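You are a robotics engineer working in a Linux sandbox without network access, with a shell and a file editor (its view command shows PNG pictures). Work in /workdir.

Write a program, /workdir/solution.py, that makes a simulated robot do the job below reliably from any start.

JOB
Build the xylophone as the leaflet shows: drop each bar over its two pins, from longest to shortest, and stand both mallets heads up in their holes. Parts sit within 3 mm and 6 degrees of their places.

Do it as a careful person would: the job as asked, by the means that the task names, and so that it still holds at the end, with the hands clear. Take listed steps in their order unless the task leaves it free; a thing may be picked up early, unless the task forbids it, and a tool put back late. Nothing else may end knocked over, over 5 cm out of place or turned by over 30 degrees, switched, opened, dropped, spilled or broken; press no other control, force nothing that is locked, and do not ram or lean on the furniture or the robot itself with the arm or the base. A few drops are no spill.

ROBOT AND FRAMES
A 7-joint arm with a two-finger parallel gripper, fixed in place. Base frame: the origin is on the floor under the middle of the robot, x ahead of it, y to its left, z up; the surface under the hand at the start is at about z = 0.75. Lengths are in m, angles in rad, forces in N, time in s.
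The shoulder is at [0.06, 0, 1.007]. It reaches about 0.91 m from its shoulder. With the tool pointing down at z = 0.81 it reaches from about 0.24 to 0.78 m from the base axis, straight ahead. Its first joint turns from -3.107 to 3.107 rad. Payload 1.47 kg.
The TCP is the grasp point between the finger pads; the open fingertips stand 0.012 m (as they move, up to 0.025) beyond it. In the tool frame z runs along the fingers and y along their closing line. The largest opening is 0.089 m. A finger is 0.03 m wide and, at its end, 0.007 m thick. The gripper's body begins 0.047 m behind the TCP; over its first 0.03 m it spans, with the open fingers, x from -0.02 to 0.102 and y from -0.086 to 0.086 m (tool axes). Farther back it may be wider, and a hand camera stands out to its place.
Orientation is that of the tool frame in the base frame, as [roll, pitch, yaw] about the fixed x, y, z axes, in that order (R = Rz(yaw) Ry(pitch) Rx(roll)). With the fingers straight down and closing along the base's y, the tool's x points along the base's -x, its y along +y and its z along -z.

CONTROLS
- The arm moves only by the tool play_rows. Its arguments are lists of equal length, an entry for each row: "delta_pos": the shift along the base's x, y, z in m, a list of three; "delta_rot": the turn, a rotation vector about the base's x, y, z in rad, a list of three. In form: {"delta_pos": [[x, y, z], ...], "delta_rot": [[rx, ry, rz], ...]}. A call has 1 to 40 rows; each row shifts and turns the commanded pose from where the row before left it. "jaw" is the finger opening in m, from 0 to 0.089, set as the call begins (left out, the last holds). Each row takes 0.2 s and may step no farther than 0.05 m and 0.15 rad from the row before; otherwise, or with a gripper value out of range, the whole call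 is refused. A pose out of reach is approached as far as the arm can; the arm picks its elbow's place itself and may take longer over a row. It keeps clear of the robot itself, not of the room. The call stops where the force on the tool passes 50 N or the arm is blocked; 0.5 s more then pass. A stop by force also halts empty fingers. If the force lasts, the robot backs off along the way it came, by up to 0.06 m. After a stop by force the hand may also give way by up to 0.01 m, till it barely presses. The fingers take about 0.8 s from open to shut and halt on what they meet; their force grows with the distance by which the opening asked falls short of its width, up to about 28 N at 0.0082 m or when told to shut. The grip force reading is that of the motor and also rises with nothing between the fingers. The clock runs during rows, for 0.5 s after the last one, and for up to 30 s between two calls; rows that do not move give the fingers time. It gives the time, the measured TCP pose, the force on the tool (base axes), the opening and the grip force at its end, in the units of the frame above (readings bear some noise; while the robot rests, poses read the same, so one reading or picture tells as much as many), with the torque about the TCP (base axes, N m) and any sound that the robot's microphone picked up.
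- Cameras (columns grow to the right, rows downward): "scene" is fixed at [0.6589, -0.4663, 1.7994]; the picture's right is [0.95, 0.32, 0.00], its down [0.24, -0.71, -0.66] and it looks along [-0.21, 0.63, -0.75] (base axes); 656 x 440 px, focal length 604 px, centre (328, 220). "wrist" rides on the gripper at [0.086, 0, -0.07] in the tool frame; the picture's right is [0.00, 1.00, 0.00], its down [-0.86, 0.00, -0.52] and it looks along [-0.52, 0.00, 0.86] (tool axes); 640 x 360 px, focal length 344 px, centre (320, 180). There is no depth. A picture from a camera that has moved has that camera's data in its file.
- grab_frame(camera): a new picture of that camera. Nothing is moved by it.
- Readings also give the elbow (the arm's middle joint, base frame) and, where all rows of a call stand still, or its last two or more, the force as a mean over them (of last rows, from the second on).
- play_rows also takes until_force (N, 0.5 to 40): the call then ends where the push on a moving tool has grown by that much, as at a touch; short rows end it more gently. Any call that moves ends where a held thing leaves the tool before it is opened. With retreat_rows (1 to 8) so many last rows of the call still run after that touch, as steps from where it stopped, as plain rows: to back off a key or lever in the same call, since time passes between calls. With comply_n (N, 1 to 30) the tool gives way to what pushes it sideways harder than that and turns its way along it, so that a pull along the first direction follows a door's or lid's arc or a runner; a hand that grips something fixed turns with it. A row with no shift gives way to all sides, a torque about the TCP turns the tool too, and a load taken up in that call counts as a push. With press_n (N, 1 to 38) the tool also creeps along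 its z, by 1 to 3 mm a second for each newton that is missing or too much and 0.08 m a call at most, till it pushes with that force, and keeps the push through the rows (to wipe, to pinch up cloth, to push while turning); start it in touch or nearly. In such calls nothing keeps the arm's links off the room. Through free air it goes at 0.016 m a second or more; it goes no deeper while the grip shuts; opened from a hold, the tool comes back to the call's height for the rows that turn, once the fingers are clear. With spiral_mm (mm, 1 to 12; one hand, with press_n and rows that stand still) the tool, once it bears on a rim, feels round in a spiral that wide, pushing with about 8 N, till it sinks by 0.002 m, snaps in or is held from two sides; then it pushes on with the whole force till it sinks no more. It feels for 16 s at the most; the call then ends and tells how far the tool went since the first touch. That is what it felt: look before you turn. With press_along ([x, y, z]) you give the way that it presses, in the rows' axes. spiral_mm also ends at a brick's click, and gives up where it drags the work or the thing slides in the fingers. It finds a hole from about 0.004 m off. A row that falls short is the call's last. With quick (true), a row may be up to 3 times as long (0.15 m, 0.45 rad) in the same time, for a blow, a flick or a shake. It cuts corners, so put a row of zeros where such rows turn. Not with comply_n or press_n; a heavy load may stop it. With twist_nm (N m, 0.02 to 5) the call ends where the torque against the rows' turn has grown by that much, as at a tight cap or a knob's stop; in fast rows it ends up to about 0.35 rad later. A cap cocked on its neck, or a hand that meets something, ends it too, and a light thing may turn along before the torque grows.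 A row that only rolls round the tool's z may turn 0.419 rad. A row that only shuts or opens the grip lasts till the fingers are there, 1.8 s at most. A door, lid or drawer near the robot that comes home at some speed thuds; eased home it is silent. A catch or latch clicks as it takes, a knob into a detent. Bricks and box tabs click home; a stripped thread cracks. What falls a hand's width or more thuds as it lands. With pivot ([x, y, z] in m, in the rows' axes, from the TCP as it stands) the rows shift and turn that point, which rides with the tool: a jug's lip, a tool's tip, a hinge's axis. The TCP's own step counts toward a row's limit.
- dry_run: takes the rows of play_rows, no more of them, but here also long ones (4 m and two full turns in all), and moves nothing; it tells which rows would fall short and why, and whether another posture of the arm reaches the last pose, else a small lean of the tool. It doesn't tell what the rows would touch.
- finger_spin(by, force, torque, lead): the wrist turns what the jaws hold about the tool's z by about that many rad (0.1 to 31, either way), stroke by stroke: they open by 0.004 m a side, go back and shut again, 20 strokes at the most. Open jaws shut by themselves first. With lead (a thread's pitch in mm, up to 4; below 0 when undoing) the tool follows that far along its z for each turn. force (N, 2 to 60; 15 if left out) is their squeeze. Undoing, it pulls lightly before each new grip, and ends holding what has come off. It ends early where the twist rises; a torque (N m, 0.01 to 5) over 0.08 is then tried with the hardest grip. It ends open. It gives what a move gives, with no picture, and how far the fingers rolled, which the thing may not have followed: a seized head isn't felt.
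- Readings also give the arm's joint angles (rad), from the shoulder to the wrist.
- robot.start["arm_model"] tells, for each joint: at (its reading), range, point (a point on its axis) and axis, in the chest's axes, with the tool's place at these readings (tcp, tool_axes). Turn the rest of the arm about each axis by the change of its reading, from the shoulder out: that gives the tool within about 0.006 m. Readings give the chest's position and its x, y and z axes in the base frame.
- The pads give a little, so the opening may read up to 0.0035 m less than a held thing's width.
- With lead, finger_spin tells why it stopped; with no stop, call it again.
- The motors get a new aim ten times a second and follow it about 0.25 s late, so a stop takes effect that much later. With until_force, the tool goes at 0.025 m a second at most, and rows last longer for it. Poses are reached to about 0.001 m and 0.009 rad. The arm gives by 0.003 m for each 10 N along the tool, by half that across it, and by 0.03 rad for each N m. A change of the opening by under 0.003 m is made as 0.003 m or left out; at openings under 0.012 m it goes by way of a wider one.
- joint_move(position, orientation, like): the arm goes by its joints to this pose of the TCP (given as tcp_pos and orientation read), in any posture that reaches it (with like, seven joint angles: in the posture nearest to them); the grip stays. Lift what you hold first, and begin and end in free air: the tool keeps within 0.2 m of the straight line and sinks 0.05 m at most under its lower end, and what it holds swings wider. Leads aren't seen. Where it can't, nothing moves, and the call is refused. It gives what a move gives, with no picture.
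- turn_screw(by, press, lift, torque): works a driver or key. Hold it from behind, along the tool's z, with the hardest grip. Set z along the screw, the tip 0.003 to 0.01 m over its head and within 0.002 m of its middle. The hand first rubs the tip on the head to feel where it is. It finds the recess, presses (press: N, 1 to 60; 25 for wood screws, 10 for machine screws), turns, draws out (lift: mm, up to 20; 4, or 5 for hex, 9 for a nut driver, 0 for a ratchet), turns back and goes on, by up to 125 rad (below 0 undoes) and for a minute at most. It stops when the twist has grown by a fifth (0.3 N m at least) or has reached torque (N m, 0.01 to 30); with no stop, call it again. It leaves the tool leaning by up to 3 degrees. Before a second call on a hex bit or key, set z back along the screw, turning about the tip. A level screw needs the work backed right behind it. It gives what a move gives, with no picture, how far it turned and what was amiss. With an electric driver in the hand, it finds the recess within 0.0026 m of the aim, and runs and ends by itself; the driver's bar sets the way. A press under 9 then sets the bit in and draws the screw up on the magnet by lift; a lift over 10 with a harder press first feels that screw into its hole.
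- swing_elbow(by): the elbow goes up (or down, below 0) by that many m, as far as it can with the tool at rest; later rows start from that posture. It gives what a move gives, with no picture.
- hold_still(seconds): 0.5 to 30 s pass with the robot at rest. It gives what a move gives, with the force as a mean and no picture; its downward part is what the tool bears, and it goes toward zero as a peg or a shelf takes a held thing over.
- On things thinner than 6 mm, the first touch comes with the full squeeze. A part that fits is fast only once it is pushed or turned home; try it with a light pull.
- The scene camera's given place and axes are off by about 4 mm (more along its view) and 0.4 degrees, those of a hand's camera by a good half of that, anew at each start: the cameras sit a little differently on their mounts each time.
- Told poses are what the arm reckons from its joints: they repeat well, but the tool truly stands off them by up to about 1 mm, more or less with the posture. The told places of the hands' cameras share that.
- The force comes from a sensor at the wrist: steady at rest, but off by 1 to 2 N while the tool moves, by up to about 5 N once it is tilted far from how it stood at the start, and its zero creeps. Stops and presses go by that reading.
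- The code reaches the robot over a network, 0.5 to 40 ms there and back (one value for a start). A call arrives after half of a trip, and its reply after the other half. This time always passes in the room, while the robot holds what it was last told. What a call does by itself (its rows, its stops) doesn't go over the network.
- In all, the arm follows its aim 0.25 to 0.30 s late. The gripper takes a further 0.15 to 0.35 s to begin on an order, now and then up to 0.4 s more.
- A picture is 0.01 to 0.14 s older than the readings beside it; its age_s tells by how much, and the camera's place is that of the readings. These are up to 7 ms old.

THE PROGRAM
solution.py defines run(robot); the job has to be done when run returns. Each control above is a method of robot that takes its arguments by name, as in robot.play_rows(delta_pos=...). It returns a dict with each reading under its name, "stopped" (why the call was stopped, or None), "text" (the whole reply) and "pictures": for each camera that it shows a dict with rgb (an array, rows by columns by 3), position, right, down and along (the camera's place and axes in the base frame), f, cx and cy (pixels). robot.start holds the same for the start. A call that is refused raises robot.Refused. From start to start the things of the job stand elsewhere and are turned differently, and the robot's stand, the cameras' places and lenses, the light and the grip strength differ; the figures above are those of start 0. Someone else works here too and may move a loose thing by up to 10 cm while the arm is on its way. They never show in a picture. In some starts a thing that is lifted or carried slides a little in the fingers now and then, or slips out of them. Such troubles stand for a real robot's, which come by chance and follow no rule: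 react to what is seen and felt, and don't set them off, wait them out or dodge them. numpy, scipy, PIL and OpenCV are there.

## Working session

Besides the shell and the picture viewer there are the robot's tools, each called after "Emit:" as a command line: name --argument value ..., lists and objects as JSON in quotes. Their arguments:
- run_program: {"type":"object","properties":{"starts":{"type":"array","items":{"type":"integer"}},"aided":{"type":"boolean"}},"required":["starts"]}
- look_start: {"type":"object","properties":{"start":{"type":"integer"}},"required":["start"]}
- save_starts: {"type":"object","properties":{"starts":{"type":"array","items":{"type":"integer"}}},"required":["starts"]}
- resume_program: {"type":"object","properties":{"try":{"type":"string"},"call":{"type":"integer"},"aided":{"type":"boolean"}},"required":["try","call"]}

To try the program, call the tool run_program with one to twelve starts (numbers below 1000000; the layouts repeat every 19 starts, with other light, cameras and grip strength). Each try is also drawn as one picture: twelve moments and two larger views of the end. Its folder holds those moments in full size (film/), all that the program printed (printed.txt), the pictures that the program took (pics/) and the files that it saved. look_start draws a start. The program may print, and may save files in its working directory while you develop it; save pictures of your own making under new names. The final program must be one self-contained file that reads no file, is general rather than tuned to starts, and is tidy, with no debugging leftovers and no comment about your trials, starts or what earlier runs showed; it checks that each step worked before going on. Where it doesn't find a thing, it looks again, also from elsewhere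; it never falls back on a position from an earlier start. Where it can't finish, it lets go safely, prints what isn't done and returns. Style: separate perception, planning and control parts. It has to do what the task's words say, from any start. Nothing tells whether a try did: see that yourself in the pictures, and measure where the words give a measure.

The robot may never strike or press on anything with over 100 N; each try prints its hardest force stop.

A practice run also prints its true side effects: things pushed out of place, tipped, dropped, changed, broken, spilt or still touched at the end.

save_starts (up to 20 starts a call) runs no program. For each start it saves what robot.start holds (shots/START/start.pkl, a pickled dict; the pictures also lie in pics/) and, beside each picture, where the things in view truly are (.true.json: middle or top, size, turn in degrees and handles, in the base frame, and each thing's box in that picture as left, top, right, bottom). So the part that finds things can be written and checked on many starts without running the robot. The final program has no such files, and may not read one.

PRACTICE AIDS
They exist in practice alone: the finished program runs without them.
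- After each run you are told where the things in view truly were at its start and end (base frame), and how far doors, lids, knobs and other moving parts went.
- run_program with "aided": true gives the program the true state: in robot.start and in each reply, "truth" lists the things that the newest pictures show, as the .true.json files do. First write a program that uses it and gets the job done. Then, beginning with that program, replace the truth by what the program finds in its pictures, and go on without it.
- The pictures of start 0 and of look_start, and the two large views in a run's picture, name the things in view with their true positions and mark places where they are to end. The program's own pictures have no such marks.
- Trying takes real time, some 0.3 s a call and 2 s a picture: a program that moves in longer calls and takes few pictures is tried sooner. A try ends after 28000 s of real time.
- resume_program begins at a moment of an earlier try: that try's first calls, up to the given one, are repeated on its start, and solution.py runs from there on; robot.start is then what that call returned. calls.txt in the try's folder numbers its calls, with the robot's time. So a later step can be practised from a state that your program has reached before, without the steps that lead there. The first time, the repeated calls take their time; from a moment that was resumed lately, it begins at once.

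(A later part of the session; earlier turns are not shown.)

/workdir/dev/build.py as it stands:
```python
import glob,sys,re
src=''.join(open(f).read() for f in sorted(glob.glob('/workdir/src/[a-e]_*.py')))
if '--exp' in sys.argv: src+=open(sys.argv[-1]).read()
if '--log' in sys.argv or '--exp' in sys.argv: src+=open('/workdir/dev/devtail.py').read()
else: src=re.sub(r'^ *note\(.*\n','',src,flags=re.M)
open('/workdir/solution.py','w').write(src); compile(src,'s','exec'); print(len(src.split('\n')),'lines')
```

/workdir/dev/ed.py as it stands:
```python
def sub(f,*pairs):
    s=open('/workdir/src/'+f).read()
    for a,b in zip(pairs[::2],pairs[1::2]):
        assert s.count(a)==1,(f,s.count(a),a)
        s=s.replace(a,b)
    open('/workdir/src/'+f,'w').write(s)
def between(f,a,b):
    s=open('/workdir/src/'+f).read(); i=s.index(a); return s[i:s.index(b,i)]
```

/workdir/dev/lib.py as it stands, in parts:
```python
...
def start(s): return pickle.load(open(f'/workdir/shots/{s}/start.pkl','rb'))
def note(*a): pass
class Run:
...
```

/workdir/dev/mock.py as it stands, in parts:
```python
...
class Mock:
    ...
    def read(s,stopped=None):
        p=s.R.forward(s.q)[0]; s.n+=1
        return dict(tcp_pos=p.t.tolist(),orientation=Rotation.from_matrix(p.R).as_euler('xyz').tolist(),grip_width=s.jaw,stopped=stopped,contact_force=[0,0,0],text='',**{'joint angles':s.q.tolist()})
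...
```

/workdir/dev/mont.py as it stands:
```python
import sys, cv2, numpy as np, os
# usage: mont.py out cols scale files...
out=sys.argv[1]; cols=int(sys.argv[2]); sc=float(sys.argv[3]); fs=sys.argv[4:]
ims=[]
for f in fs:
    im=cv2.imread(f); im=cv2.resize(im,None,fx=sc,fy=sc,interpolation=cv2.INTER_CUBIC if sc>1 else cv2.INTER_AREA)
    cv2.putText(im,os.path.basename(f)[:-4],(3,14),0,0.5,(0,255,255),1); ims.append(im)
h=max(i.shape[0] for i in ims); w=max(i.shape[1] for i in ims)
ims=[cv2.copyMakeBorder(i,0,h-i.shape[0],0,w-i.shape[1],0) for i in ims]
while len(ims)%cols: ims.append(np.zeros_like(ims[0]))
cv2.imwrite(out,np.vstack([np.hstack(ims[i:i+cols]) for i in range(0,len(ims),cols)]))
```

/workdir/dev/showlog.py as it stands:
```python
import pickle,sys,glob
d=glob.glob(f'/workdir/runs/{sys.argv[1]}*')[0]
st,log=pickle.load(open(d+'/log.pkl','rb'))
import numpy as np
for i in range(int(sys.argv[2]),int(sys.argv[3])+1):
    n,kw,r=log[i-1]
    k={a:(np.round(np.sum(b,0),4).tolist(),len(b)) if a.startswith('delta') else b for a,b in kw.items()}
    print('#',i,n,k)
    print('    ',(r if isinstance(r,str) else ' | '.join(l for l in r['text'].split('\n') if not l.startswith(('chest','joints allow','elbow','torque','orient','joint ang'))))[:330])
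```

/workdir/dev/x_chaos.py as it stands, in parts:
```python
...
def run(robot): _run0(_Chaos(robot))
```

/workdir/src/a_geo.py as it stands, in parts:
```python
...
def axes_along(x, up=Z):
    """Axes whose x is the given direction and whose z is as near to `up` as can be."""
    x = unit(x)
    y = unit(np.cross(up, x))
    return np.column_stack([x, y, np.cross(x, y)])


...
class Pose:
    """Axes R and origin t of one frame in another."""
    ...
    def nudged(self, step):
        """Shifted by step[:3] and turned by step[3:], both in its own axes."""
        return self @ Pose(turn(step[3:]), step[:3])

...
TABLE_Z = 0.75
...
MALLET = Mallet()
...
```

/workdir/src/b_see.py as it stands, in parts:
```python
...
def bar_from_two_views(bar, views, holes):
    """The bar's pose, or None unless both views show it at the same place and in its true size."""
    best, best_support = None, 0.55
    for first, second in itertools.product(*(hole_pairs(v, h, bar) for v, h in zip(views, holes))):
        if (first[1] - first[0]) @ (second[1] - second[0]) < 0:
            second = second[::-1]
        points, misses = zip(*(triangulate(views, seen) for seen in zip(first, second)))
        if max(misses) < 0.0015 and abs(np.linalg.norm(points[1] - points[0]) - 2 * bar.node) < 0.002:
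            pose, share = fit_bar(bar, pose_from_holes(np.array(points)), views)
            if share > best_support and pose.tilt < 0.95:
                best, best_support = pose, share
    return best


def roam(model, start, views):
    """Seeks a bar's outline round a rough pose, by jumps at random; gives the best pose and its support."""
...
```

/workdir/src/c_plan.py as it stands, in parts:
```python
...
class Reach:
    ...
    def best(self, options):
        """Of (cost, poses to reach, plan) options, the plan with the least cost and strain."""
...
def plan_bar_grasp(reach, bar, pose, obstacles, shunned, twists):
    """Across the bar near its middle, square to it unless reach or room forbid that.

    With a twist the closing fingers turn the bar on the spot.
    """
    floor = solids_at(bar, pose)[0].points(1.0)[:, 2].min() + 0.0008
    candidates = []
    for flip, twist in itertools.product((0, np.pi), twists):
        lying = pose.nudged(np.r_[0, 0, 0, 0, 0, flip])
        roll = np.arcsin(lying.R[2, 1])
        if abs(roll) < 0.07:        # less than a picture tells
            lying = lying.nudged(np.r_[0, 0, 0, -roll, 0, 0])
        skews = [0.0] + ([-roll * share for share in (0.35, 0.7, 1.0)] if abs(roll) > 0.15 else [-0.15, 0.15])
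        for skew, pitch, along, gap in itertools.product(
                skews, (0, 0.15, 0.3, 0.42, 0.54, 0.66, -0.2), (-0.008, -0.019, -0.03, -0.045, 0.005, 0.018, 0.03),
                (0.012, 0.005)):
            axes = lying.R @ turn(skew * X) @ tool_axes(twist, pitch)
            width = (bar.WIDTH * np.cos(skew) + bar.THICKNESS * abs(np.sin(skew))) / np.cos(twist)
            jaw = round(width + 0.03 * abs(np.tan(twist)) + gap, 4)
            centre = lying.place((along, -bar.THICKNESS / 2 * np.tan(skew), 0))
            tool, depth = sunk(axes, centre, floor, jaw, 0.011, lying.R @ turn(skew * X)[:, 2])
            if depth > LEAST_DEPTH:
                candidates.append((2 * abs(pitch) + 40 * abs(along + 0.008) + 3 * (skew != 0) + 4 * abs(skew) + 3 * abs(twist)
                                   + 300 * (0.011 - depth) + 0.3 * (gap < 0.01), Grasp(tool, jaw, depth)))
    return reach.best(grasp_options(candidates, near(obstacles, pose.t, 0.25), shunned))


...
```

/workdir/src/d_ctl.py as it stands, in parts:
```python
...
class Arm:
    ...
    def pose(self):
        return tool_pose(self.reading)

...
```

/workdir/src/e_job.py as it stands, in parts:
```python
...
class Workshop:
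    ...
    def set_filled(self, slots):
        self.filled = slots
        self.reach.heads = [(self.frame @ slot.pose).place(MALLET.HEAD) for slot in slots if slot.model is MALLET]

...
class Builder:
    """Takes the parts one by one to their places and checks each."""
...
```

```bash
cd /workdir && grep -A40 "CHAOS" runs/018_start12/notes.txt | tail -n +12 | cut -c1-200 | head -34; echo; grep -B6 -A16 -m1 "on edge" runs/018_start5/notes.txt | cut -c1-200; echo; grep -B4 -A5 "been moved" runs/018_start2/notes.txt | cut -c1-200
```

```text
   #105/p32 measure orange bar [0.502, 0.2719, 0.7654] 0.8850 [0.5018 0.2719 0.7627 yaw -135.0 pitch -0.1 roll 7.0]
   #105/p32 grasp orange bar [0.5018 0.2719 0.7627 yaw -135.0 pitch -0.1 roll 7.0] [-154.1573, 14.9167, 6.9184] 0.0506 [0.5369, 0.3076, 0.7802] 0.0110
   #108/p33 pre mm[-0.0, 0.4, -0.4] deg[-0.1, -0.2, -0.1] all=0.98 end=0.67 hole=1.00 side=1.00
   #111/p33 gripped 0.0300 mm[-3.5, -11.6, -0.0] deg[0.2, 0.0, -16.9]
   #112/p33 ROBOT stopped in row 2: the held thing left the tool; the commanded pose is now the measured one [0.389, 0.761, 0.295, 1.424, -0.284, 1.276, -2.852]
orange bar: it slipped out of the fingers
   #123/p36 measure orange bar [0.5051, 0.2731, 0.774] 1.0500 [0.5038 0.2715 0.7638 yaw -145.2 pitch -0.5 roll -3.0]
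   #129/p38 measure orange bar [0.5038, 0.2715, 0.7638] 0.8850 [0.5039 0.2716 0.7630 yaw -145.2 pitch -0.1 roll -7.8]
   #129/p38 grasp orange bar [0.5039 0.2716 0.7630 yaw -145.2 pitch -0.1 roll -7.8] [-145.2043, -0.0664, -7.8204] 0.0400 [0.5419, 0.2957, 0.7774] 0.0105
   #132/p39 pre mm[0.2, 0.5, -0.4] deg[0.1, -0.2, 0.1] all=0.96 end=0.50 hole=1.00 side=1.00
   #134/p39 touched [-0.0001, 0.0011, 0.0092]
   #135/p39 grasp orange bar [0.5039 0.2716 0.7630 yaw -145.2 pitch -0.1 roll -7.8] [-145.2043, -0.0664, -7.8204] 0.0400 [0.5419, 0.2957, 0.7774] 0.0105
   #138/p40 pre mm[0.3, 0.5, -0.4] deg[0.1, -0.2, 0.1] all=0.96 end=0.50 hole=1.00 side=1.00
   #140/p40 touched [-0.0007, 0.0002, 0.0087]
   #141/p40 grasp orange bar [0.5039 0.2716 0.7630 yaw -145.2 pitch -0.1 roll -7.8] [-145.2043, -0.0664, -7.8204] 0.0400 [0.5419, 0.2957, 0.7774] 0.0105
   #144/p41 pre mm[0.2, 0.5, -0.4] deg[0.1, -0.2, 0.0] all=0.96 end=0.50 hole=1.00 side=1.00
   #146/p41 touched [0.0002, 0.0001, 0.0088]
orange bar: the fingers meet something beside it
   #158/p44 measure orange bar [0.5053, 0.2726, 0.774] 1.0500 [0.5036 0.2713 0.7643 yaw -145.3 pitch -0.5 roll -3.2]
   #164/p46 measure orange bar [0.5036, 0.2713, 0.7643] 0.8850 [0.5038 0.2717 0.7628 yaw -145.2 pitch 0.0 roll -6.8]
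   #164/p46 grasp orange bar [0.5038 0.2717 0.7628 yaw -145.2 pitch 0.0 roll -6.8] [-145.2153, 0.0073, -6.8304] 0.0400 [0.5418, 0.296, 0.7771] 0.0106
   #167/p47 pre mm[0.3, 0.6, -0.3] deg[0.1, -0.2, 0.1] all=0.96 end=0.50 hole=1.00 side=1.00
   #169/p47 touched [0.0006, -0.0007, 0.0086]
   #170/p47 grasp orange bar [0.5038 0.2717 0.7628 yaw -145.2 pitch 0.0 roll -6.8] [-145.2153, 0.0073, -6.8304] 0.0400 [0.5418, 0.296, 0.7771] 0.0106
   #173/p48 pre mm[0.1, 0.6, -0.3] deg[0.1, -0.1, 0.1] all=0.97 end=0.67 hole=1.00 side=1.00
   #175/p48 touched [0.0002, 0.0004, 0.0091]
   #176/p48 grasp orange bar [0.5038 0.2717 0.7628 yaw -145.2 pitch 0.0 roll -6.8] [-145.2153, 0.0073, -6.8304] 0.0400 [0.5418, 0.296, 0.7771] 0.0106
   #179/p49 pre mm[0.1, 0.7, -0.3] deg[0.1, -0.1, 0.0] all=0.97 end=0.67 hole=1.00 side=1.00
   #181/p49 touched [0.0002, 0.0004, 0.0089]
orange bar: the fingers meet something beside it

   #180/p50 outline Bar [0.3589 0.4184 0.8031 yaw 30.6 pitch 0.3 roll -78.6] all=0.73 end=0.54 hole=0.50 side=0.83 False 13.2193
   #180/p50 outline BarOnEdge [0.3383 0.4035 0.8205 yaw 30.6 pitch 0.0 roll -36.5] all=0.81 end=0.00 side=0.83 True 4.8432
   #180/p50 outline Bar [0.3125 0.3971 0.8254 yaw 26.0 pitch -17.5 roll -67.2] all=0.37 end=0.39 hole=0.47 side=0.35 True 14.0000
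   #180/p50 grasp yellow bar [0.3633 0.4182 0.8200 yaw 30.5 pitch -0.1 roll -36.4] [-154.5913, 7.0103, 36.6826] 0.0240 [0.3675, 0.4317, 0.8329] 0.0110
   #183/p51 pre mm[0.2, -0.3, 0.1] deg[0.0, -0.0, -0.0] all=1.00 side=1.00
   #186/p51 gripped 0.0120 mm[0.0, -0.7, 0.0] deg[-0.2, 0.0, 0.1]
yellow bar: it stood on edge and has to be laid flat
   #204/p55 measure yellow bar [0.3446, 0.5381, 0.774] 1.0500 None
   #204/p55 outline BarOnEdge [0.2226 0.4482 0.7965 yaw 12.1 pitch 1.2 roll -16.6] all=0.97 end=0.62 side=0.99 True 5.0456
   #210/p57 measure yellow bar [0.2226, 0.4482, 0.7965] 0.8850 None
   #210/p57 outline BarOnEdge [0.2192 0.4411 0.7779 yaw 11.8 pitch -0.1 roll -0.4] all=1.00 end=1.00 side=1.00 True 2.6604
   #210/p57 grasp yellow bar [0.2192 0.4411 0.7779 yaw 11.8 pitch -0.1 roll -0.4] [11.8021, -0.0991, -0.0] 0.0240 [0.2114, 0.4395, 0.7919] 0.0110
   #213/p58 pre mm[0.1, -0.0, 0.1] deg[-0.0, -0.0, -0.0] all=1.00 side=1.00
   #216/p58 gripped 0.0120 mm[-0.0, 0.8, 0.0] deg[0.2, -0.0, 0.1]
yellow bar: it stood on edge and has to be laid flat
   #237/p63 measure yellow bar [0.227, 0.4328, 0.774] 1.0500 [0.2274 0.4323 0.7622 yaw -60.5 pitch 0.2 roll -1.4]
   #243/p65 measure yellow bar [0.2274, 0.4323, 0.7622] 0.8850 [0.2271 0.4320 0.7613 yaw -60.5 pitch 0.1 roll 0.1]
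   #243/p65 grasp yellow bar [0.2271 0.4320 0.7613 yaw -60.5 pitch 0.1 roll 0.1] [119.5384, -0.0736, -0.0] 0.0400 [0.231, 0.425, 0.7753] 0.0110
   #246/p66 pre mm[0.5, 0.4, 0.3] deg[0.0, 0.1, 0.0] all=1.00 end=1.00 hole=1.00 side=1.00
   #249/p66 gripped 0.0280 mm[0.0, -0.0, -0.0] deg[0.0, -0.0, 0.1]
   #250/p66 place [4.7969, 0.2704, 0.0112]
   #254/p67 held mm[0.0, -0.1, 0.2] deg[0.0, -0.1, 0.1] all=1.00 hole=1.00 side=1.00
   #254/p67 track mm[0.3, 0.1, -0.4] deg[0.0, -0.1, 0.1] all=0.78 felt=0.90 pin=0.87 plate=0.55

yellow bar: done
   #119/p34 measure green bar [0.7311, 0.0382, 0.7725] 0.8850 [0.7312 0.0379 0.7720 yaw -118.4 pitch -3.7 roll -28.5]
   #119/p34 grasp green bar [0.7312 0.0379 0.7720 yaw -118.4 pitch -3.7 roll -28.5] [61.6047, 3.7063, 8.6134] 0.0424 [0.7271, 0.0299, 0.7863] 0.0110
   #122/p35 pre mm[-0.0, 1.1, 0.0] deg[0.0, -0.1, 0.4] all=0.07 end=0.00 hole=0.00 side=0.10
green bar: it has been moved
   #133/p38 measure green bar [0.7219, -0.0372, 0.774] 1.0500 [0.7208 -0.0396 0.7619 yaw -125.3 pitch -0.3 roll -3.1]
   #139/p40 measure green bar [0.7208, -0.0396, 0.7619] 0.8850 [0.7211 -0.0402 0.7621 yaw -125.4 pitch 0.3 roll -5.1]
   #139/p40 grasp green bar [0.7211 -0.0402 0.7621 yaw -125.4 pitch 0.3 roll -5.1] [54.644, -0.2592, 5.1273] 0.0400 [0.7175, -0.0474, 0.7761] 0.0110
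   #142/p41 pre mm[-0.2, -0.5, -0.1] deg[0.1, 0.2, 0.1] all=0.98 end=0.67 hole=1.00 side=1.00
   #145/p41 gripped 0.0284 mm[0.0, 0.4, 0.0] deg[0.3, 0.0, -0.2]
```

```bash
cd /workdir && cat > /tmp/a.py <<'E'
exec(open('/workdir/dev/lib.py').read())
import subprocess
r=Run('018_start12'); fs=[r.files[p-1] for p in (31,33,38,39)]
r=Run('018_start5'); fs+=[r.files[p-1] for p in (49,55)]
subprocess.run(['python3','dev/mont.py','/tmp/m.png','3','1']+fs)
E
python3 /tmp/a.py; python3 dev/showlog.py 018_start5 186 200 | cut -c1-220
```

```text
# 186 play_rows {'delta_pos': ([0, 0, 0], 1), 'delta_rot': ([0, 0, 0], 1), 'jaw': 0.0}
     time_s: 271.5 | tcp_pos: [0.3681, 0.4305, 0.8327] | contact_force: [-0.3, 0.0, 0.2] | mean force: [-0.4, 0.12, 0.04] | grip_width: 0.012 | grasp_force: 28.0
# 187 play_rows {'delta_pos': ([0.0, 0.0, 0.02], 2), 'delta_rot': ([0.0, 0.0, 0.0], 2)}
     time_s: 272.4 | tcp_pos: [0.368, 0.4308, 0.8533] | contact_force: [-0.4, 0.2, -0.7] | grip_width: 0.012 | grasp_force: 28.3
# 188 play_rows {'delta_pos': ([-0.0476, -0.0666, 0.2081], 33), 'delta_rot': ([0.4271, -0.239, -2.7831], 33)}
     time_s: 279.7 | tcp_pos: [0.3194, 0.3629, 1.0603] | contact_force: [0.0, -0.2, -0.1] | grip_width: 0.0124 | grasp_force: 27.7
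# 189 hold_still {'seconds': 0.5}
     time_s: 280.7 | tcp_pos: [0.3193, 0.3628, 1.0602] | contact_force: [-0.1, -0.1, -0.3] | mean force: [-0.03, -0.17, -0.23] | grip_width: 0.0124 | grasp_force: 27.9
# 190 grab_frame {'camera': 'wrist'}
     taken
# 191 play_rows {'delta_pos': ([-0.0931, 0.1094, -0.2231], 25), 'delta_rot': ([-0.3942, 0.3987, 2.2496], 25)}
     time_s: 286.4 | tcp_pos: [0.2263, 0.4729, 0.837] | contact_force: [-0.6, -0.1, -0.6] | grip_width: 0.0124 | grasp_force: 28.0
# 192 play_rows {'delta_pos': ([0.0001, 0.0001, -0.0579], 20), 'delta_rot': ([0.0001, -0.0001, -0.0006], 20), 'until_force': 2.5}
     time_s: 289.2 | tcp_pos: [0.2261, 0.4725, 0.8092] | contact_force: [-0.7, 0.0, -0.8] | grip_width: 0.012 | grasp_force: 27.7 | stopped in row 11: the force on the tool changed by as much as was asked; the commanded 
# 193 play_rows {'delta_pos': ([0, 0, 0], 1), 'delta_rot': ([0, 0, 0], 1), 'jaw': 0.024}
     time_s: 290.3 | tcp_pos: [0.2259, 0.4726, 0.81] | contact_force: [-0.8, -0.2, -0.5] | mean force: [-0.81, -0.12, -0.72] | grip_width: 0.024 | grasp_force: 0.0
# 194 play_rows {'delta_pos': ([0.0047, 0.0181, 0.0235], 3), 'delta_rot': ([0.0, 0.0, 0.0], 3)}
     time_s: 291.4 | tcp_pos: [0.2306, 0.4903, 0.8335] | contact_force: [-0.6, -0.3, -0.6] | grip_width: 0.024 | grasp_force: 0.1
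# 195 play_rows {'delta_pos': ([0.0, 0.0, 0.0522], 2), 'delta_rot': ([0.0, 0.0, 0.0], 2)}
     time_s: 292.3 | tcp_pos: [0.2316, 0.49, 0.8851] | contact_force: [-0.5, -0.2, -0.8] | grip_width: 0.024 | grasp_force: 0.0
# 196 play_rows {'delta_pos': ([-0.0146, -0.0468, 0.1761], 25), 'delta_rot': ([0.4671, -0.36, -1.972], 25), 'jaw': 0.089}
     time_s: 297.9 | tcp_pos: [0.2164, 0.4434, 1.0612] | contact_force: [-0.2, 0.0, 0.0] | grip_width: 0.0884 | grasp_force: 0.1
# 197 hold_still {'seconds': 0.5}
     time_s: 298.9 | tcp_pos: [0.2163, 0.4436, 1.0611] | contact_force: [-0.1, -0.1, 0.0] | mean force: [-0.12, -0.09, 0.04] | grip_width: 0.0884 | grasp_force: 0.0
# 198 grab_frame {'camera': 'wrist'}
     taken
# 199 play_rows {'delta_pos': ([0.0691, 0.0896, -0.0], 3), 'delta_rot': ([-0.0002, 0.0003, -0.1469], 3), 'jaw': 0.089}
     time_s: 300.4 | tcp_pos: [0.2859, 0.5335, 1.0613] | contact_force: [-0.2, -0.4, 0.1] | grip_width: 0.0884 | grasp_force: 0.0
# 200 hold_still {'seconds': 0.5}
     time_s: 301.4 | tcp_pos: [0.2851, 0.5336, 1.0607] | contact_force: [-0.2, -0.2, 0.1] | mean force: [-0.15, -0.22, 0.11] | grip_width: 0.0884 | grasp_force: 0.1
```

View /tmp/m.png

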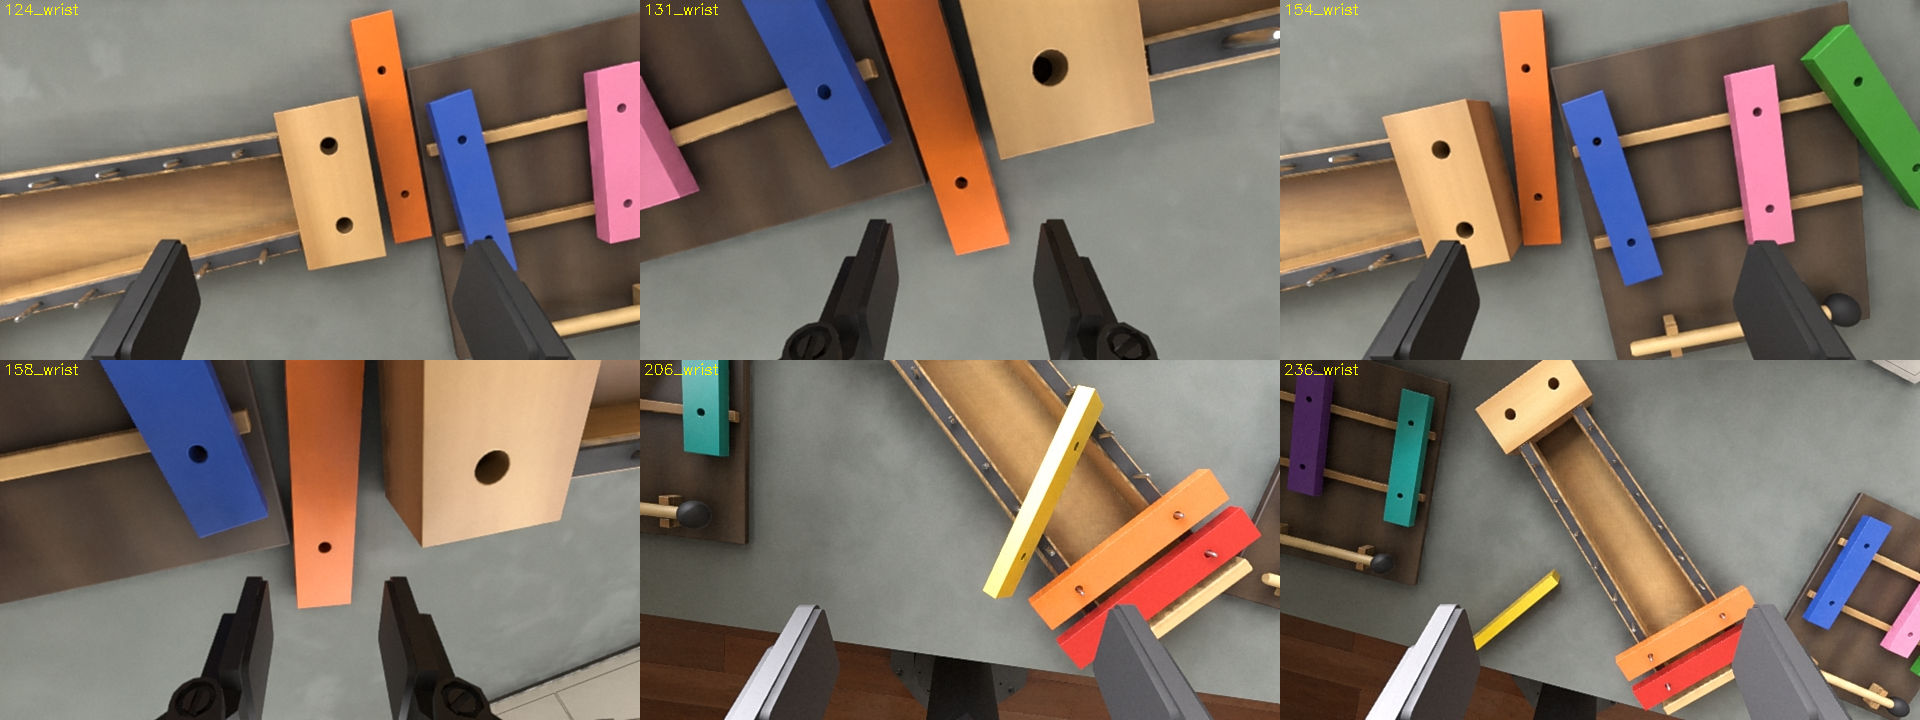

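```bash
cd /workdir && cat > /tmp/e.py <<'E'
exec(open('/workdir/dev/ed.py').read())
sub('c_plan.py','''        for skew, pitch, along, gap in itertools.product(
                skews, (0, 0.15, 0.3, 0.42, 0.54, 0.66, -0.2), (-0.008, -0.019, -0.03, -0.045, 0.005, 0.018, 0.03),
                (0.012, 0.005)):
''','''        for skew, pitch, along, gap in itertools.product(skews, pitches, places, (0.012, 0.005)):
''','''    candidates = []
    for flip, twist in''','''    pitches = (0, 0.15, 0.3, 0.42, 0.54, 0.66, -0.2)
    places = (-0.008, -0.019, -0.03, -0.045, 0.005, 0.018, 0.03, 0.007 - bar.length / 2)
    candidates = []
    for flip, twist in''')
sub('b_see.py','''                best, best_support = pose, share
    return best
''','''                best, best_support = pose, share
    if best and best.t[2] < TABLE_Z + bar.THICKNESS + 0.0025 and best.tilt < 0.2:     # flat on the table
        return Pose(axes_along(best.R[:, 0]), best.t)
    return best
''')
E
python3 /tmp/e.py; cp dev/x_chaos.py dev/x_chaos_bars.py; cat > dev/x_shift.py <<'E'


# ---- experiment: the belief is shifted as if the frame had been moved; end grips are forced now and then ----
_g = np.random.default_rng(5)
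_take0 = Builder.take
def _take(s, model, pose):
    if model is not MALLET and _g.random() < .4:
        s.shunned += [(pose.t, .047)] * 3
        note("CHAOS end grip")
    _take0(s, model, pose)
    if _g.random() < (.8 if model is MALLET else .35):
        a = _g.uniform(0, 6.3); d = _g.choice([.008, .02, .04, .06, .1]); y = _g.uniform(-.3, .3) * d / .1
        s.shop.frame = s.shop.frame.nudged(np.r_[d * np.cos(a), d * np.sin(a), 0, 0, 0, y]); s.shop.set_filled(s.shop.filled)
        note("CHAOS frame", d, np.degrees(a), np.degrees(y))
Builder.take = _take
_run0 = run
def run(robot):
    global _g
    _g = np.random.default_rng(int(abs(np.sum(robot.start["pictures"]["scene"]["position"])) * 1e6)); _run0(robot)
E
python3 dev/build.py --exp dev/x_shift.py
```

```text
2081 lines
```

Emit:
run_program --starts '[1,4,10,16]'

```text
start 1: the program ran to its end; ended at 750 s after 471 calls; force stops 0; side effects: none; picture: runs/019_start1/film.png
truly, at the start (base frame, m): xylophone frame middle [0.372, 0.37, 0.782], turned -57.0 degrees; red bar middle [0.171, 0.604, 0.771], turned -45.0 degrees; orange bar middle [0.604, 0.171, 0.771], turned -45.0 degrees; yellow bar middle [0.096, 0.679, 0.771], turned -45.0 degrees; green bar middle [0.754, 0.133, 0.764], turned -12.0 degrees; teal bar middle [0.208, 0.567, 0.771], turned -45.0 degrees; blue bar middle [0.567, 0.208, 0.771], turned -45.0 degrees; purple bar middle [0.133, 0.642, 0.771], turned -45.0 degrees; pink bar middle [0.642, 0.133, 0.771], turned -45.0 degrees; mallet middle [0.063, 0.539, 0.774], turned 45.0 degrees; mallet middle [0.534, 0.068, 0.774], turned 45.0 degrees
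truly, at the end (base frame, m): xylophone frame middle [0.373, 0.37, 0.782], turned -56.0 degrees; red bar middle [0.283, 0.503, 0.801], turned 124.0 degrees; orange bar middle [0.306, 0.47, 0.801], turned -56.0 degrees; yellow bar middle [0.328, 0.436, 0.801], turned -57.0 degrees; green bar middle [0.351, 0.403, 0.801], turned -57.0 degrees; teal bar middle [0.373, 0.37, 0.801], turned -57.0 degrees; blue bar middle [0.395, 0.336, 0.801], turned -56.0 degrees; purple bar middle [0.418, 0.303, 0.801], turned -56.0 degrees; pink bar middle [0.44, 0.27, 0.801], turned -56.0 degrees; mallet middle [0.448, 0.211, 0.847], turned -135.0 degrees; mallet middle [0.491, 0.239, 0.847], turned -99.0 degrees; bar board middle [0.604, 0.133, 0.762], turned -45.0 degrees
red bar: it doesn't go over its pins
The xylophone is built.

start 4: the program ran to its end; ended at 733 s after 453 calls; force stops 0; side effects: none; picture: runs/019_start4/film.png
truly, at the start (base frame, m): xylophone frame middle [0.463, -0.008, 0.782], turned 141.0 degrees; red bar middle [0.444, 0.303, 0.771], turned -93.0 degrees; orange bar middle [0.448, -0.306, 0.771], turned -90.0 degrees; yellow bar middle [0.451, 0.409, 0.771], turned -93.0 degrees; green bar middle [0.515, -0.446, 0.762], turned -79.0 degrees; teal bar middle [0.441, 0.25, 0.771], turned -93.0 degrees; blue bar middle [0.448, -0.253, 0.771], turned -90.0 degrees; purple bar middle [0.447, 0.356, 0.771], turned -93.0 degrees; pink bar middle [0.448, -0.359, 0.771], turned -90.0 degrees; mallet middle [0.324, 0.34, 0.774], turned -3.0 degrees; mallet middle [0.326, -0.33, 0.774], turned 0.0 degrees; bar board middle [0.42, -0.333, 0.762], turned -90.0 degrees; red plug middle [0.562, -0.491, 0.757], turned 90.0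 degrees
truly, at the end (base frame, m): xylophone frame middle [0.463, -0.008, 0.782], turned 141.0 degrees; red bar middle [0.588, -0.109, 0.801], turned -39.0 degrees; orange bar middle [0.557, -0.085, 0.801], turned -39.0 degrees; yellow bar middle [0.526, -0.058, 0.801], turned -40.0 degrees; green bar middle [0.494, -0.034, 0.801], turned -39.0 degrees; teal bar middle [0.463, -0.009, 0.801], turned -39.0 degrees; blue bar middle [0.432, 0.017, 0.801], turned -39.0 degrees; purple bar middle [0.401, 0.042, 0.801], turned -39.0 degrees; pink bar middle [0.37, 0.067, 0.801], turned -39.0 degrees; mallet middle [0.343, 0.121, 0.847], turned 132.0 degrees; mallet middle [0.311, 0.081, 0.847], turned -107.0 degrees; bar board middle [0.419, 0.331, 0.762], turned -94.0 degrees
The xylophone is built.

start 10: the program ran to its end; ended at 694 s after 439 calls; force stops 0; side effects: none; picture: runs/019_start10/film.png
truly, at the start (base frame, m): xylophone frame middle [0.367, 0.42, 0.782], turned 7.0 degrees; red bar middle [0.117, 0.637, 0.771], turned -45.0 degrees; orange bar middle [0.569, 0.224, 0.771], turned -34.0 degrees; yellow bar middle [0.034, 0.723, 0.771], turned -41.0 degrees; green bar middle [0.656, 0.165, 0.771], turned -34.0 degrees; teal bar middle [0.192, 0.598, 0.768], turned -73.0 degrees; blue bar middle [0.525, 0.255, 0.771], turned -34.0 degrees; purple bar middle [0.08, 0.674, 0.771], turned -45.0 degrees; pink bar middle [0.613, 0.195, 0.771], turned -34.0 degrees; mallet middle [0.01, 0.572, 0.774], turned 45.0 degrees; mallet middle [0.519, 0.11, 0.774], turned 56.0 degrees; bar board middle [0.575, 0.186, 0.762], turned -34.0 degrees
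truly, at the end (base frame, m): xylophone frame middle [0.367, 0.42, 0.782], turned 7.0 degrees; red bar middle [0.207, 0.399, 0.801], turned 7.0 degrees; orange bar middle [0.247, 0.404, 0.801], turned 8.0 degrees; yellow bar middle [0.288, 0.409, 0.801], turned 7.0 degrees; green bar middle [0.328, 0.414, 0.801], turned 7.0 degrees; teal bar middle [0.367, 0.42, 0.801], turned 8.0 degrees; blue bar middle [0.406, 0.425, 0.801], turned 7.0 degrees; purple bar middle [0.446, 0.429, 0.801], turned 7.0 degrees; pink bar middle [0.485, 0.435, 0.801], turned 6.0 degrees; mallet middle [0.543, 0.416, 0.847], turned -93.0 degrees; mallet middle [0.536, 0.468, 0.847], turned -77.0 degrees; bar board middle [0.575, 0.186, 0.762], turned -34.0 degrees; red plug middle [0.78, 0.156, 0.757], turned 135.0 degrees; xylophone leaflet middle [0.633, 0.733, 0.883], turned -44.0 degrees
truly, parts that move: synthesizer tune knob turns from 0 (shut) to 270 (open) degrees: 135 at the start, 135 to 135 on the way, 135 at the end; synthesizer speed knob turns from 0 (shut) to 270 (open) degrees: 135 at the start, 135 to 135 on the way, 135 at the end
purple bar: it slipped out of the fingers
The xylophone is built.

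start 16: the program ran to its end; ended at 611 s after 381 calls; force stops 0; side effects: none; picture: runs/019_start16/film.png
truly, at the start (base frame, m): xylophone frame middle [0.375, 0.289, 0.782], turned 175.0 degrees; red bar middle [0.179, 0.533, 0.771], turned -50.0 degrees; orange bar middle [0.608, 0.11, 0.771], turned -41.0 degrees; yellow bar middle [0.111, 0.614, 0.771], turned -50.0 degrees; green bar middle [0.688, 0.04, 0.771], turned -41.0 degrees; teal bar middle [0.212, 0.492, 0.771], turned -50.0 degrees; blue bar middle [0.568, 0.145, 0.771], turned -41.0 degrees; purple bar middle [0.145, 0.574, 0.771], turned -50.0 degrees; pink bar middle [0.648, 0.075, 0.771], turned -41.0 degrees; mallet middle [0.066, 0.477, 0.774], turned 40.0 degrees; mallet middle [0.545, 0.003, 0.774], turned 49.0 degrees; bar board middle [0.14, 0.535, 0.762], turned -50.0 degrees
truly, at the end (base frame, m): xylophone frame middle [0.375, 0.289, 0.782], turned 175.0 degrees; red bar middle [0.534, 0.276, 0.801], turned -5.0 degrees; orange bar middle [0.495, 0.279, 0.801], turned -5.0 degrees; yellow bar middle [0.455, 0.283, 0.801], turned -4.0 degrees; green bar middle [0.414, 0.286, 0.801], turned -5.0 degrees; teal bar middle [0.375, 0.289, 0.801], turned -3.0 degrees; blue bar middle [0.336, 0.292, 0.801], turned -4.0 degrees; purple bar middle [0.296, 0.296, 0.801], turned -5.0 degrees; pink bar middle [0.256, 0.298, 0.801], turned -4.0 degrees; mallet middle [0.2, 0.277, 0.847], turned -63.0 degrees; mallet middle [0.204, 0.33, 0.847], turned 176.0 degrees; bar board middle [0.141, 0.536, 0.762], turned -50.0 degrees
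The xylophone is built.
```

```bash
cd /workdir && cat dev/build.py && cat runs/019_start1/notes.txt | head -100 && wc -l src/*.py
```

```text
import glob,sys,re
src=''.join(open(f).read() for f in sorted(glob.glob('/workdir/src/[a-e]_*.py')))
if '--exp' in sys.argv: src+=open(sys.argv[-1]).read()
if '--log' in sys.argv or '--exp' in sys.argv: src+=open('/workdir/dev/devtail.py').read()
else: src=re.sub(r'^ *note\(.*\n','',src,flags=re.M)
open('/workdir/solution.py','w').write(src); compile(src,'s','exec'); print(len(src.split('\n')),'lines')
   #1/p1 frame mm[937.7, 558.4, 216.0] deg[10.4, 20.4, 19.6]
   #4/p2 frame mm[896.9, 198.4, 234.0] deg[20.5, 8.0, 19.0]
   #16/p6 calibrated [0.3721 0.3709 0.7500 yaw -56.3 pitch 0.0 roll 0.0] mm[-0.9, -0.1, 6.3] deg[-0.3, -0.1, -0.0] [0.9593, 0.8719, 0.812, 0.8567]
finding the frame: done
   #26/p10 measure red bar [0.1707, 0.6055, 0.774] 1.0500 [0.1707 0.6058 0.7772 yaw -134.8 pitch 0.2 roll 4.3]
   #32/p12 measure red bar [0.1707, 0.6058, 0.7772] 0.8850 [0.1706 0.6056 0.7767 yaw -134.8 pitch 0.1 roll 0.4]
   #32/p12 grasp red bar [0.1706 0.6056 0.7767 yaw -134.8 pitch 0.1 roll 0.4] [45.1965, -0.0836, -0.0] 0.0400 [0.165, 0.6, 0.7907] 0.0110
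   #35/p13 pre mm[0.3, 0.4, 0.0] deg[-0.0, 0.0, -0.0] all=1.00 end=1.00 hole=1.00 side=1.00
   #38/p13 gripped 0.0282 mm[-0.0, -0.4, 0.0] deg[-0.4, -0.0, -0.2]
   #39/p13 CHAOS frame 0.0080 346.8697 0.6049
   #39/p13 place [34.2678, -0.0347, -0.0155]
   #43/p14 held mm[0.1, -0.0, 0.1] deg[-0.0, -0.0, -0.0] all=0.99 hole=0.97 side=1.00
   #43/p14 track mm[1.7, 1.8, -1.5] deg[0.0, -0.1, -0.3] all=0.60 felt=0.84 pin=0.16 plate=0.59
   #44/p14 lowered [-0.0001, -0.0002, 0.0143] 0.0071 [0.0, -0.2, 0.4]
   #45/p14 place [34.0029, -0.0001, -0.0749]
   #48/p15 held mm[-0.0, -0.1, -0.4] deg[-0.0, 0.0, 0.1] all=1.00 hole=1.00 side=1.00
   #48/p15 track mm[0.8, -0.0, 0.0] deg[0.0, 0.0, 0.0] all=0.61 felt=0.75 pin=0.09 plate=0.82
   #49/p15 lowered [0.0006, 0.0008, 0.0143] 0.0067 [-0.1, -0.3, 0.4]
   #50/p15 place [33.9576, 0.0152, -0.0751]
   #53/p16 held mm[-0.1, 0.0, 0.4] deg[0.0, -0.1, 0.0] all=0.99 hole=0.97 side=1.00
   #53/p16 track mm[0.3, -0.1, 0.1] deg[-0.0, -0.0, -0.1] all=0.66 felt=0.88 pin=0.19 plate=0.72
   #54/p16 lowered [-0.0005, 0.0005, 0.0144] 0.0071 [-0.1, -0.5, 0.7]
   #55/p16 place [33.8578, 0.0865, -0.067]
   #58/p17 held mm[-0.0, 0.1, -0.1] deg[-0.0, -0.0, 0.0] all=0.98 hole=0.95 side=1.00
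   #58/p17 track mm[0.1, -0.1, -0.1] deg[-0.0, -0.0, -0.1] all=0.64 felt=0.82 pin=0.16 plate=0.76
   #59/p17 lowered [0.0002, 0.0, 0.0145] 0.0070 [0.0, -0.1, 0.6]
   #60/p17 place [33.7479, 0.1094, -0.0677]
   #63/p18 held mm[-0.0, 0.1, -0.2] deg[0.0, 0.0, 0.0] all=0.99 hole=0.97 side=1.00
   #63/p18 track mm[0.1, -0.1, -0.1] deg[0.0, 0.0, -0.0] all=0.65 felt=0.88 pin=0.12 plate=0.74
   #64/p18 lowered [-0.0, -0.0007, 0.0148] 0.0068 [-0.4, -0.1, 1.1]
   #65/p18 place [33.7352, 0.0806, -0.0599]
   #68/p19 held mm[0.3, -0.0, 0.1] deg[-0.0, -0.1, -0.0] all=0.99 hole=0.97 side=1.00
   #68/p19 track mm[-0.1, -0.2, -0.0] deg[-0.0, -0.0, 0.0] all=0.65 felt=0.87 pin=0.16 plate=0.71
   #69/p19 lowered [0.0003, 0.0, 0.0146] 0.0069 [0.0, -0.3, 0.6]
   #70/p19 place [33.745, 0.1818, -0.0855]
   #73/p20 held mm[-0.3, -0.2, 0.2] deg[-0.0, 0.0, 0.0] all=0.99 hole=0.97 side=1.00
   #73/p20 track mm[-0.3, 0.3, 0.1] deg[0.0, 0.0, 0.1] all=0.65 felt=0.87 pin=0.16 plate=0.74
   #74/p20 lowered [-0.0003, 0.0003, 0.0146] 0.0071 [0.4, 0.0, 0.5]
red bar: it doesn't go over its pins
   #86/p22 frame [0.5895, 0.8911, 0.2121, 0.3852, 0.225, 0.1549, 0.3333]
   #89/p23 track mm[0.1, 0.1, 0.3] deg[-0.0, -0.0, -0.0] all=0.92 block=1.00 felt=0.99 pin=0.70 socket=1.00
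   #89/p23 in place red bar mm[0.0, 0.0, 0.0] deg[0.0, 0.0, 0.0] all=0.00
   #92/p24 track mm[0.0, -0.1, -0.4] deg[0.0, 0.0, 0.0] all=0.87 block=1.00 felt=0.98 pin=0.77 plate=0.53 socket=1.00
   #92/p24 in place red bar mm[1.9, 0.4, -0.7] deg[0.0, 0.8, -0.1] all=0.35 end=0.00 hole=0.82 side=0.24
   #95/p25 track mm[0.1, -0.0, -0.0] deg[0.0, -0.1, -0.0] all=0.95 felt=0.97 pin=0.87 plate=1.00
   #95/p25 in place red bar mm[-0.3, -0.7, -0.2] deg[0.1, -0.5, 0.4] all=0.51 end=0.08 hole=0.85 side=0.45
   #104/p28 measure red bar [0.4539, 0.4681, 0.774] 1.0500 [0.4534 0.4673 0.7617 yaw -60.0 pitch 0.1 roll -0.0]
   #110/p30 measure red bar [0.4534, 0.4673, 0.7617] 0.8850 [0.4536 0.4672 0.7615 yaw -60.0 pitch 0.1 roll -0.0]
   #110/p30 CHAOS end grip
   #110/p30 grasp red bar [0.4536 0.4672 0.7615 yaw -60.0 pitch 0.1 roll -0.0] [119.9944, -0.1421, -0.0] 0.0400 [0.4926, 0.3997, 0.7757] 0.0110
   #113/p31 pre mm[-0.1, -0.5, -0.1] deg[-0.0, 0.2, -0.0] all=1.00 end=1.00 hole=1.00 side=1.00
   #116/p31 gripped 0.0282 mm[-0.0, -0.2, -0.0] deg[0.2, 0.0, -0.1]
   #117/p31 place [33.6333, 0.2008, -0.0319]
   #121/p32 held mm[0.1, -0.1, 0.1] deg[-0.0, -0.2, -0.1] all=1.00 end=1.00 hole=1.00 side=1.00
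   #121/p32 track mm[-0.3, 0.4, 0.7] deg[-0.0, 0.1, 0.0] all=0.66 felt=0.52 pin=0.69 plate=0.78
   #122/p32 lowered [-0.0003, -0.0003, 0.0001] 0.0082 [0.3, 0.0, -0.1]
   #124/p33 down mm[-0.2, 0.0, 0.2] deg[-0.0, 0.1, 0.1]
   #129/p34 track mm[-0.2, 0.0, -0.1] deg[0.0, -0.0, -0.0] all=0.81 felt=0.92 pin=0.88 plate=0.57
   #129/p34 in place red bar mm[-0.3, 0.5, 0.1] deg[-0.0, -0.6, 0.4] all=1.00 end=1.00 hole=1.00 side=1.00
red bar: done
   #139/p38 measure orange bar [0.6049, 0.1713, 0.774] 1.0500 [0.6050 0.1713 0.7781 yaw -134.9 pitch -0.1 roll -2.6]
   #145/p40 measure orange bar [0.605, 0.1713, 0.7781] 0.8850 [0.6050 0.1713 0.7768 yaw -134.8 pitch 0.1 roll 0.2]
   #145/p40 CHAOS end grip
   #145/p40 grasp orange bar [0.6050 0.1713 0.7768 yaw -134.8 pitch 0.1 roll 0.2] [45.1663, -0.0784, -0.0] 0.0400 [0.5524, 0.1185, 0.7909] 0.0110
   #148/p41 pre mm[-0.1, -0.2, -0.1] deg[0.0, 0.1, -0.0] all=1.00 end=1.00 hole=1.00 side=1.00
   #151/p41 gripped 0.0282 mm[-0.0, 0.4, -0.0] deg[-0.3, 0.0, 0.1]
   #152/p41 CHAOS frame 0.0600 119.8979 -9.4812
   #152/p41 place [24.1522, -0.0156, 0.0256]
   #156/p42 held mm[0.3, -0.4, -0.5] deg[0.0, -0.1, 0.1] all=1.00 end=1.00 hole=1.00 side=1.00
   #156/p42 track None all=0.02 felt=0.00 pin=0.00 plate=0.06
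   #159/p43 frame [0.0957, 0.8571, 0.3416, 0.2492, 0.2391, 0.3294, 0.1419]
   #159/p43 place [33.5196, 0.0774, 0.0162]
   #163/p44 held mm[0.0, -0.2, -0.1] deg[-0.0, -0.1, -0.0] all=1.00 end=1.00 hole=1.00 side=1.00
   #163/p44 track mm[-0.2, 0.3, -0.0] deg[0.0, -0.0, -0.0] all=0.77 felt=0.90 pin=0.67 plate=0.71
   #164/p44 lowered [0.0001, 0.0003, -0.0001] 0.0060 [0.4, 0.2, -0.7]
   #166/p45 down mm[-0.1, 0.3, 0.0] deg[0.0, 0.1, -0.0]
   #171/p46 track mm[0.0, -0.3, 0.5] deg[-0.0, 0.0, -0.0] all=0.77 felt=0.86 pin=0.86 plate=0.56
   #171/p46 in place orange bar mm[0.3, -0.2, -0.1] deg[0.0, -0.4, 0.0] all=0.95 end=1.00 hole=0.85 side=1.00
orange bar: done
   #172/p46 elbow [-1.021, 0.075, 2.22, 1.855, -0.066, 1.328, 0.632] [1.1658, -0.0416, -0.0, 1.8496, -0.0024, 1.3321, 0.581]
   #181/p48 measure yellow bar [0.0954, 0.6806, 0.7763] 0.8850 [0.0957 0.6805 0.7772 yaw 45.2 pitch -0.0 roll 0.2]
   #181/p48 CHAOS end grip
   #181/p48 grasp yellow bar [0.0957 0.6805 0.7772 yaw 45.2 pitch -0.0 roll 0.2] [45.1686, -0.0499, 0.0] 0.0400 [0.0457, 0.6302, 0.7912] 0.0110
   #184/p49 pre mm[0.1, 0.0, -0.1] deg[0.0, -0.1, -0.0] all=1.00 end=1.00 hole=1.00 side=1.00
   #187/p49 gripped 0.0282 mm[0.0, -0.6, 0.0] deg[-0.3, 0.0, 0.1]
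   #188/p49 place [33.5853, 0.1031, 0.0292]
   #192/p50 held mm[-0.2, 0.5, -0.5] deg[0.0, 0.0, 0.2] all=1.00 end=1.00 hole=1.00 side=1.00
   #192/p50 track mm[0.1, 0.2, -0.7] deg[0.0, -0.1, -0.0] all=0.77 felt=0.73 pin=1.00 plate=0.58
   #193/p50 lowered [-0.0002, -0.0002, -0.0004] 0.0073 [0.1, 0.0, -0.1]
   #195/p51 down mm[-0.1, -0.3, 0.4] deg[0.0, 0.0, -0.1]
   #200/p52 track mm[-0.1, -0.3, 0.6] deg[-0.0, 0.0, -0.0] all=0.81 felt=0.88 pin=0.97 plate=0.56
   #200/p52 in place yellow bar mm[-0.3, -0.2, 0.0] deg[0.0, -0.0, -0.2] all=1.00 end=1.00 hole=1.00 side=1.00
yellow bar: done
   #210/p56 measure green bar [0.7558, 0.1335, 0.774] 1.0500 [0.7553 0.1329 0.7687 yaw 77.6 pitch 4.3 roll 4.1]
   #216/p58 measure green bar [0.7553, 0.1329, 0.7687] 0.8850 [0.7553 0.1330 0.7696 yaw 77.5 pitch 4.4 roll 4.6]
   #216/p58 grasp green bar [0.7553 0.1330 0.7696 yaw 77.5 pitch 4.4 roll 4.6] [76.8272, 13.004, 4.7158] 0.0400 [0.7541, 0.1213, 0.7846] 0.0110
   #219/p59 pre mm[-0.2, 0.4, -0.2] deg[0.0, -0.1, 0.0] all=1.00 end=1.00 hole=1.00 side=1.00
   #222/p59 gripped 0.0282 mm[-0.0, 0.1, -0.0] deg[-0.1, 0.0, 0.3]
   #223/p59 place [33.5656, 8.5026, 0.0176]
   #227/p60 held mm[0.1, 0.2, -0.4] deg[0.0, 0.4, 0.5] all=0.97 hole=0.95 side=1.00
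  359 src/a_geo.py
  607 src/b_see.py
  435 src/c_plan.py
  141 src/d_ctl.py
  474 src/e_job.py
 2016 total
```

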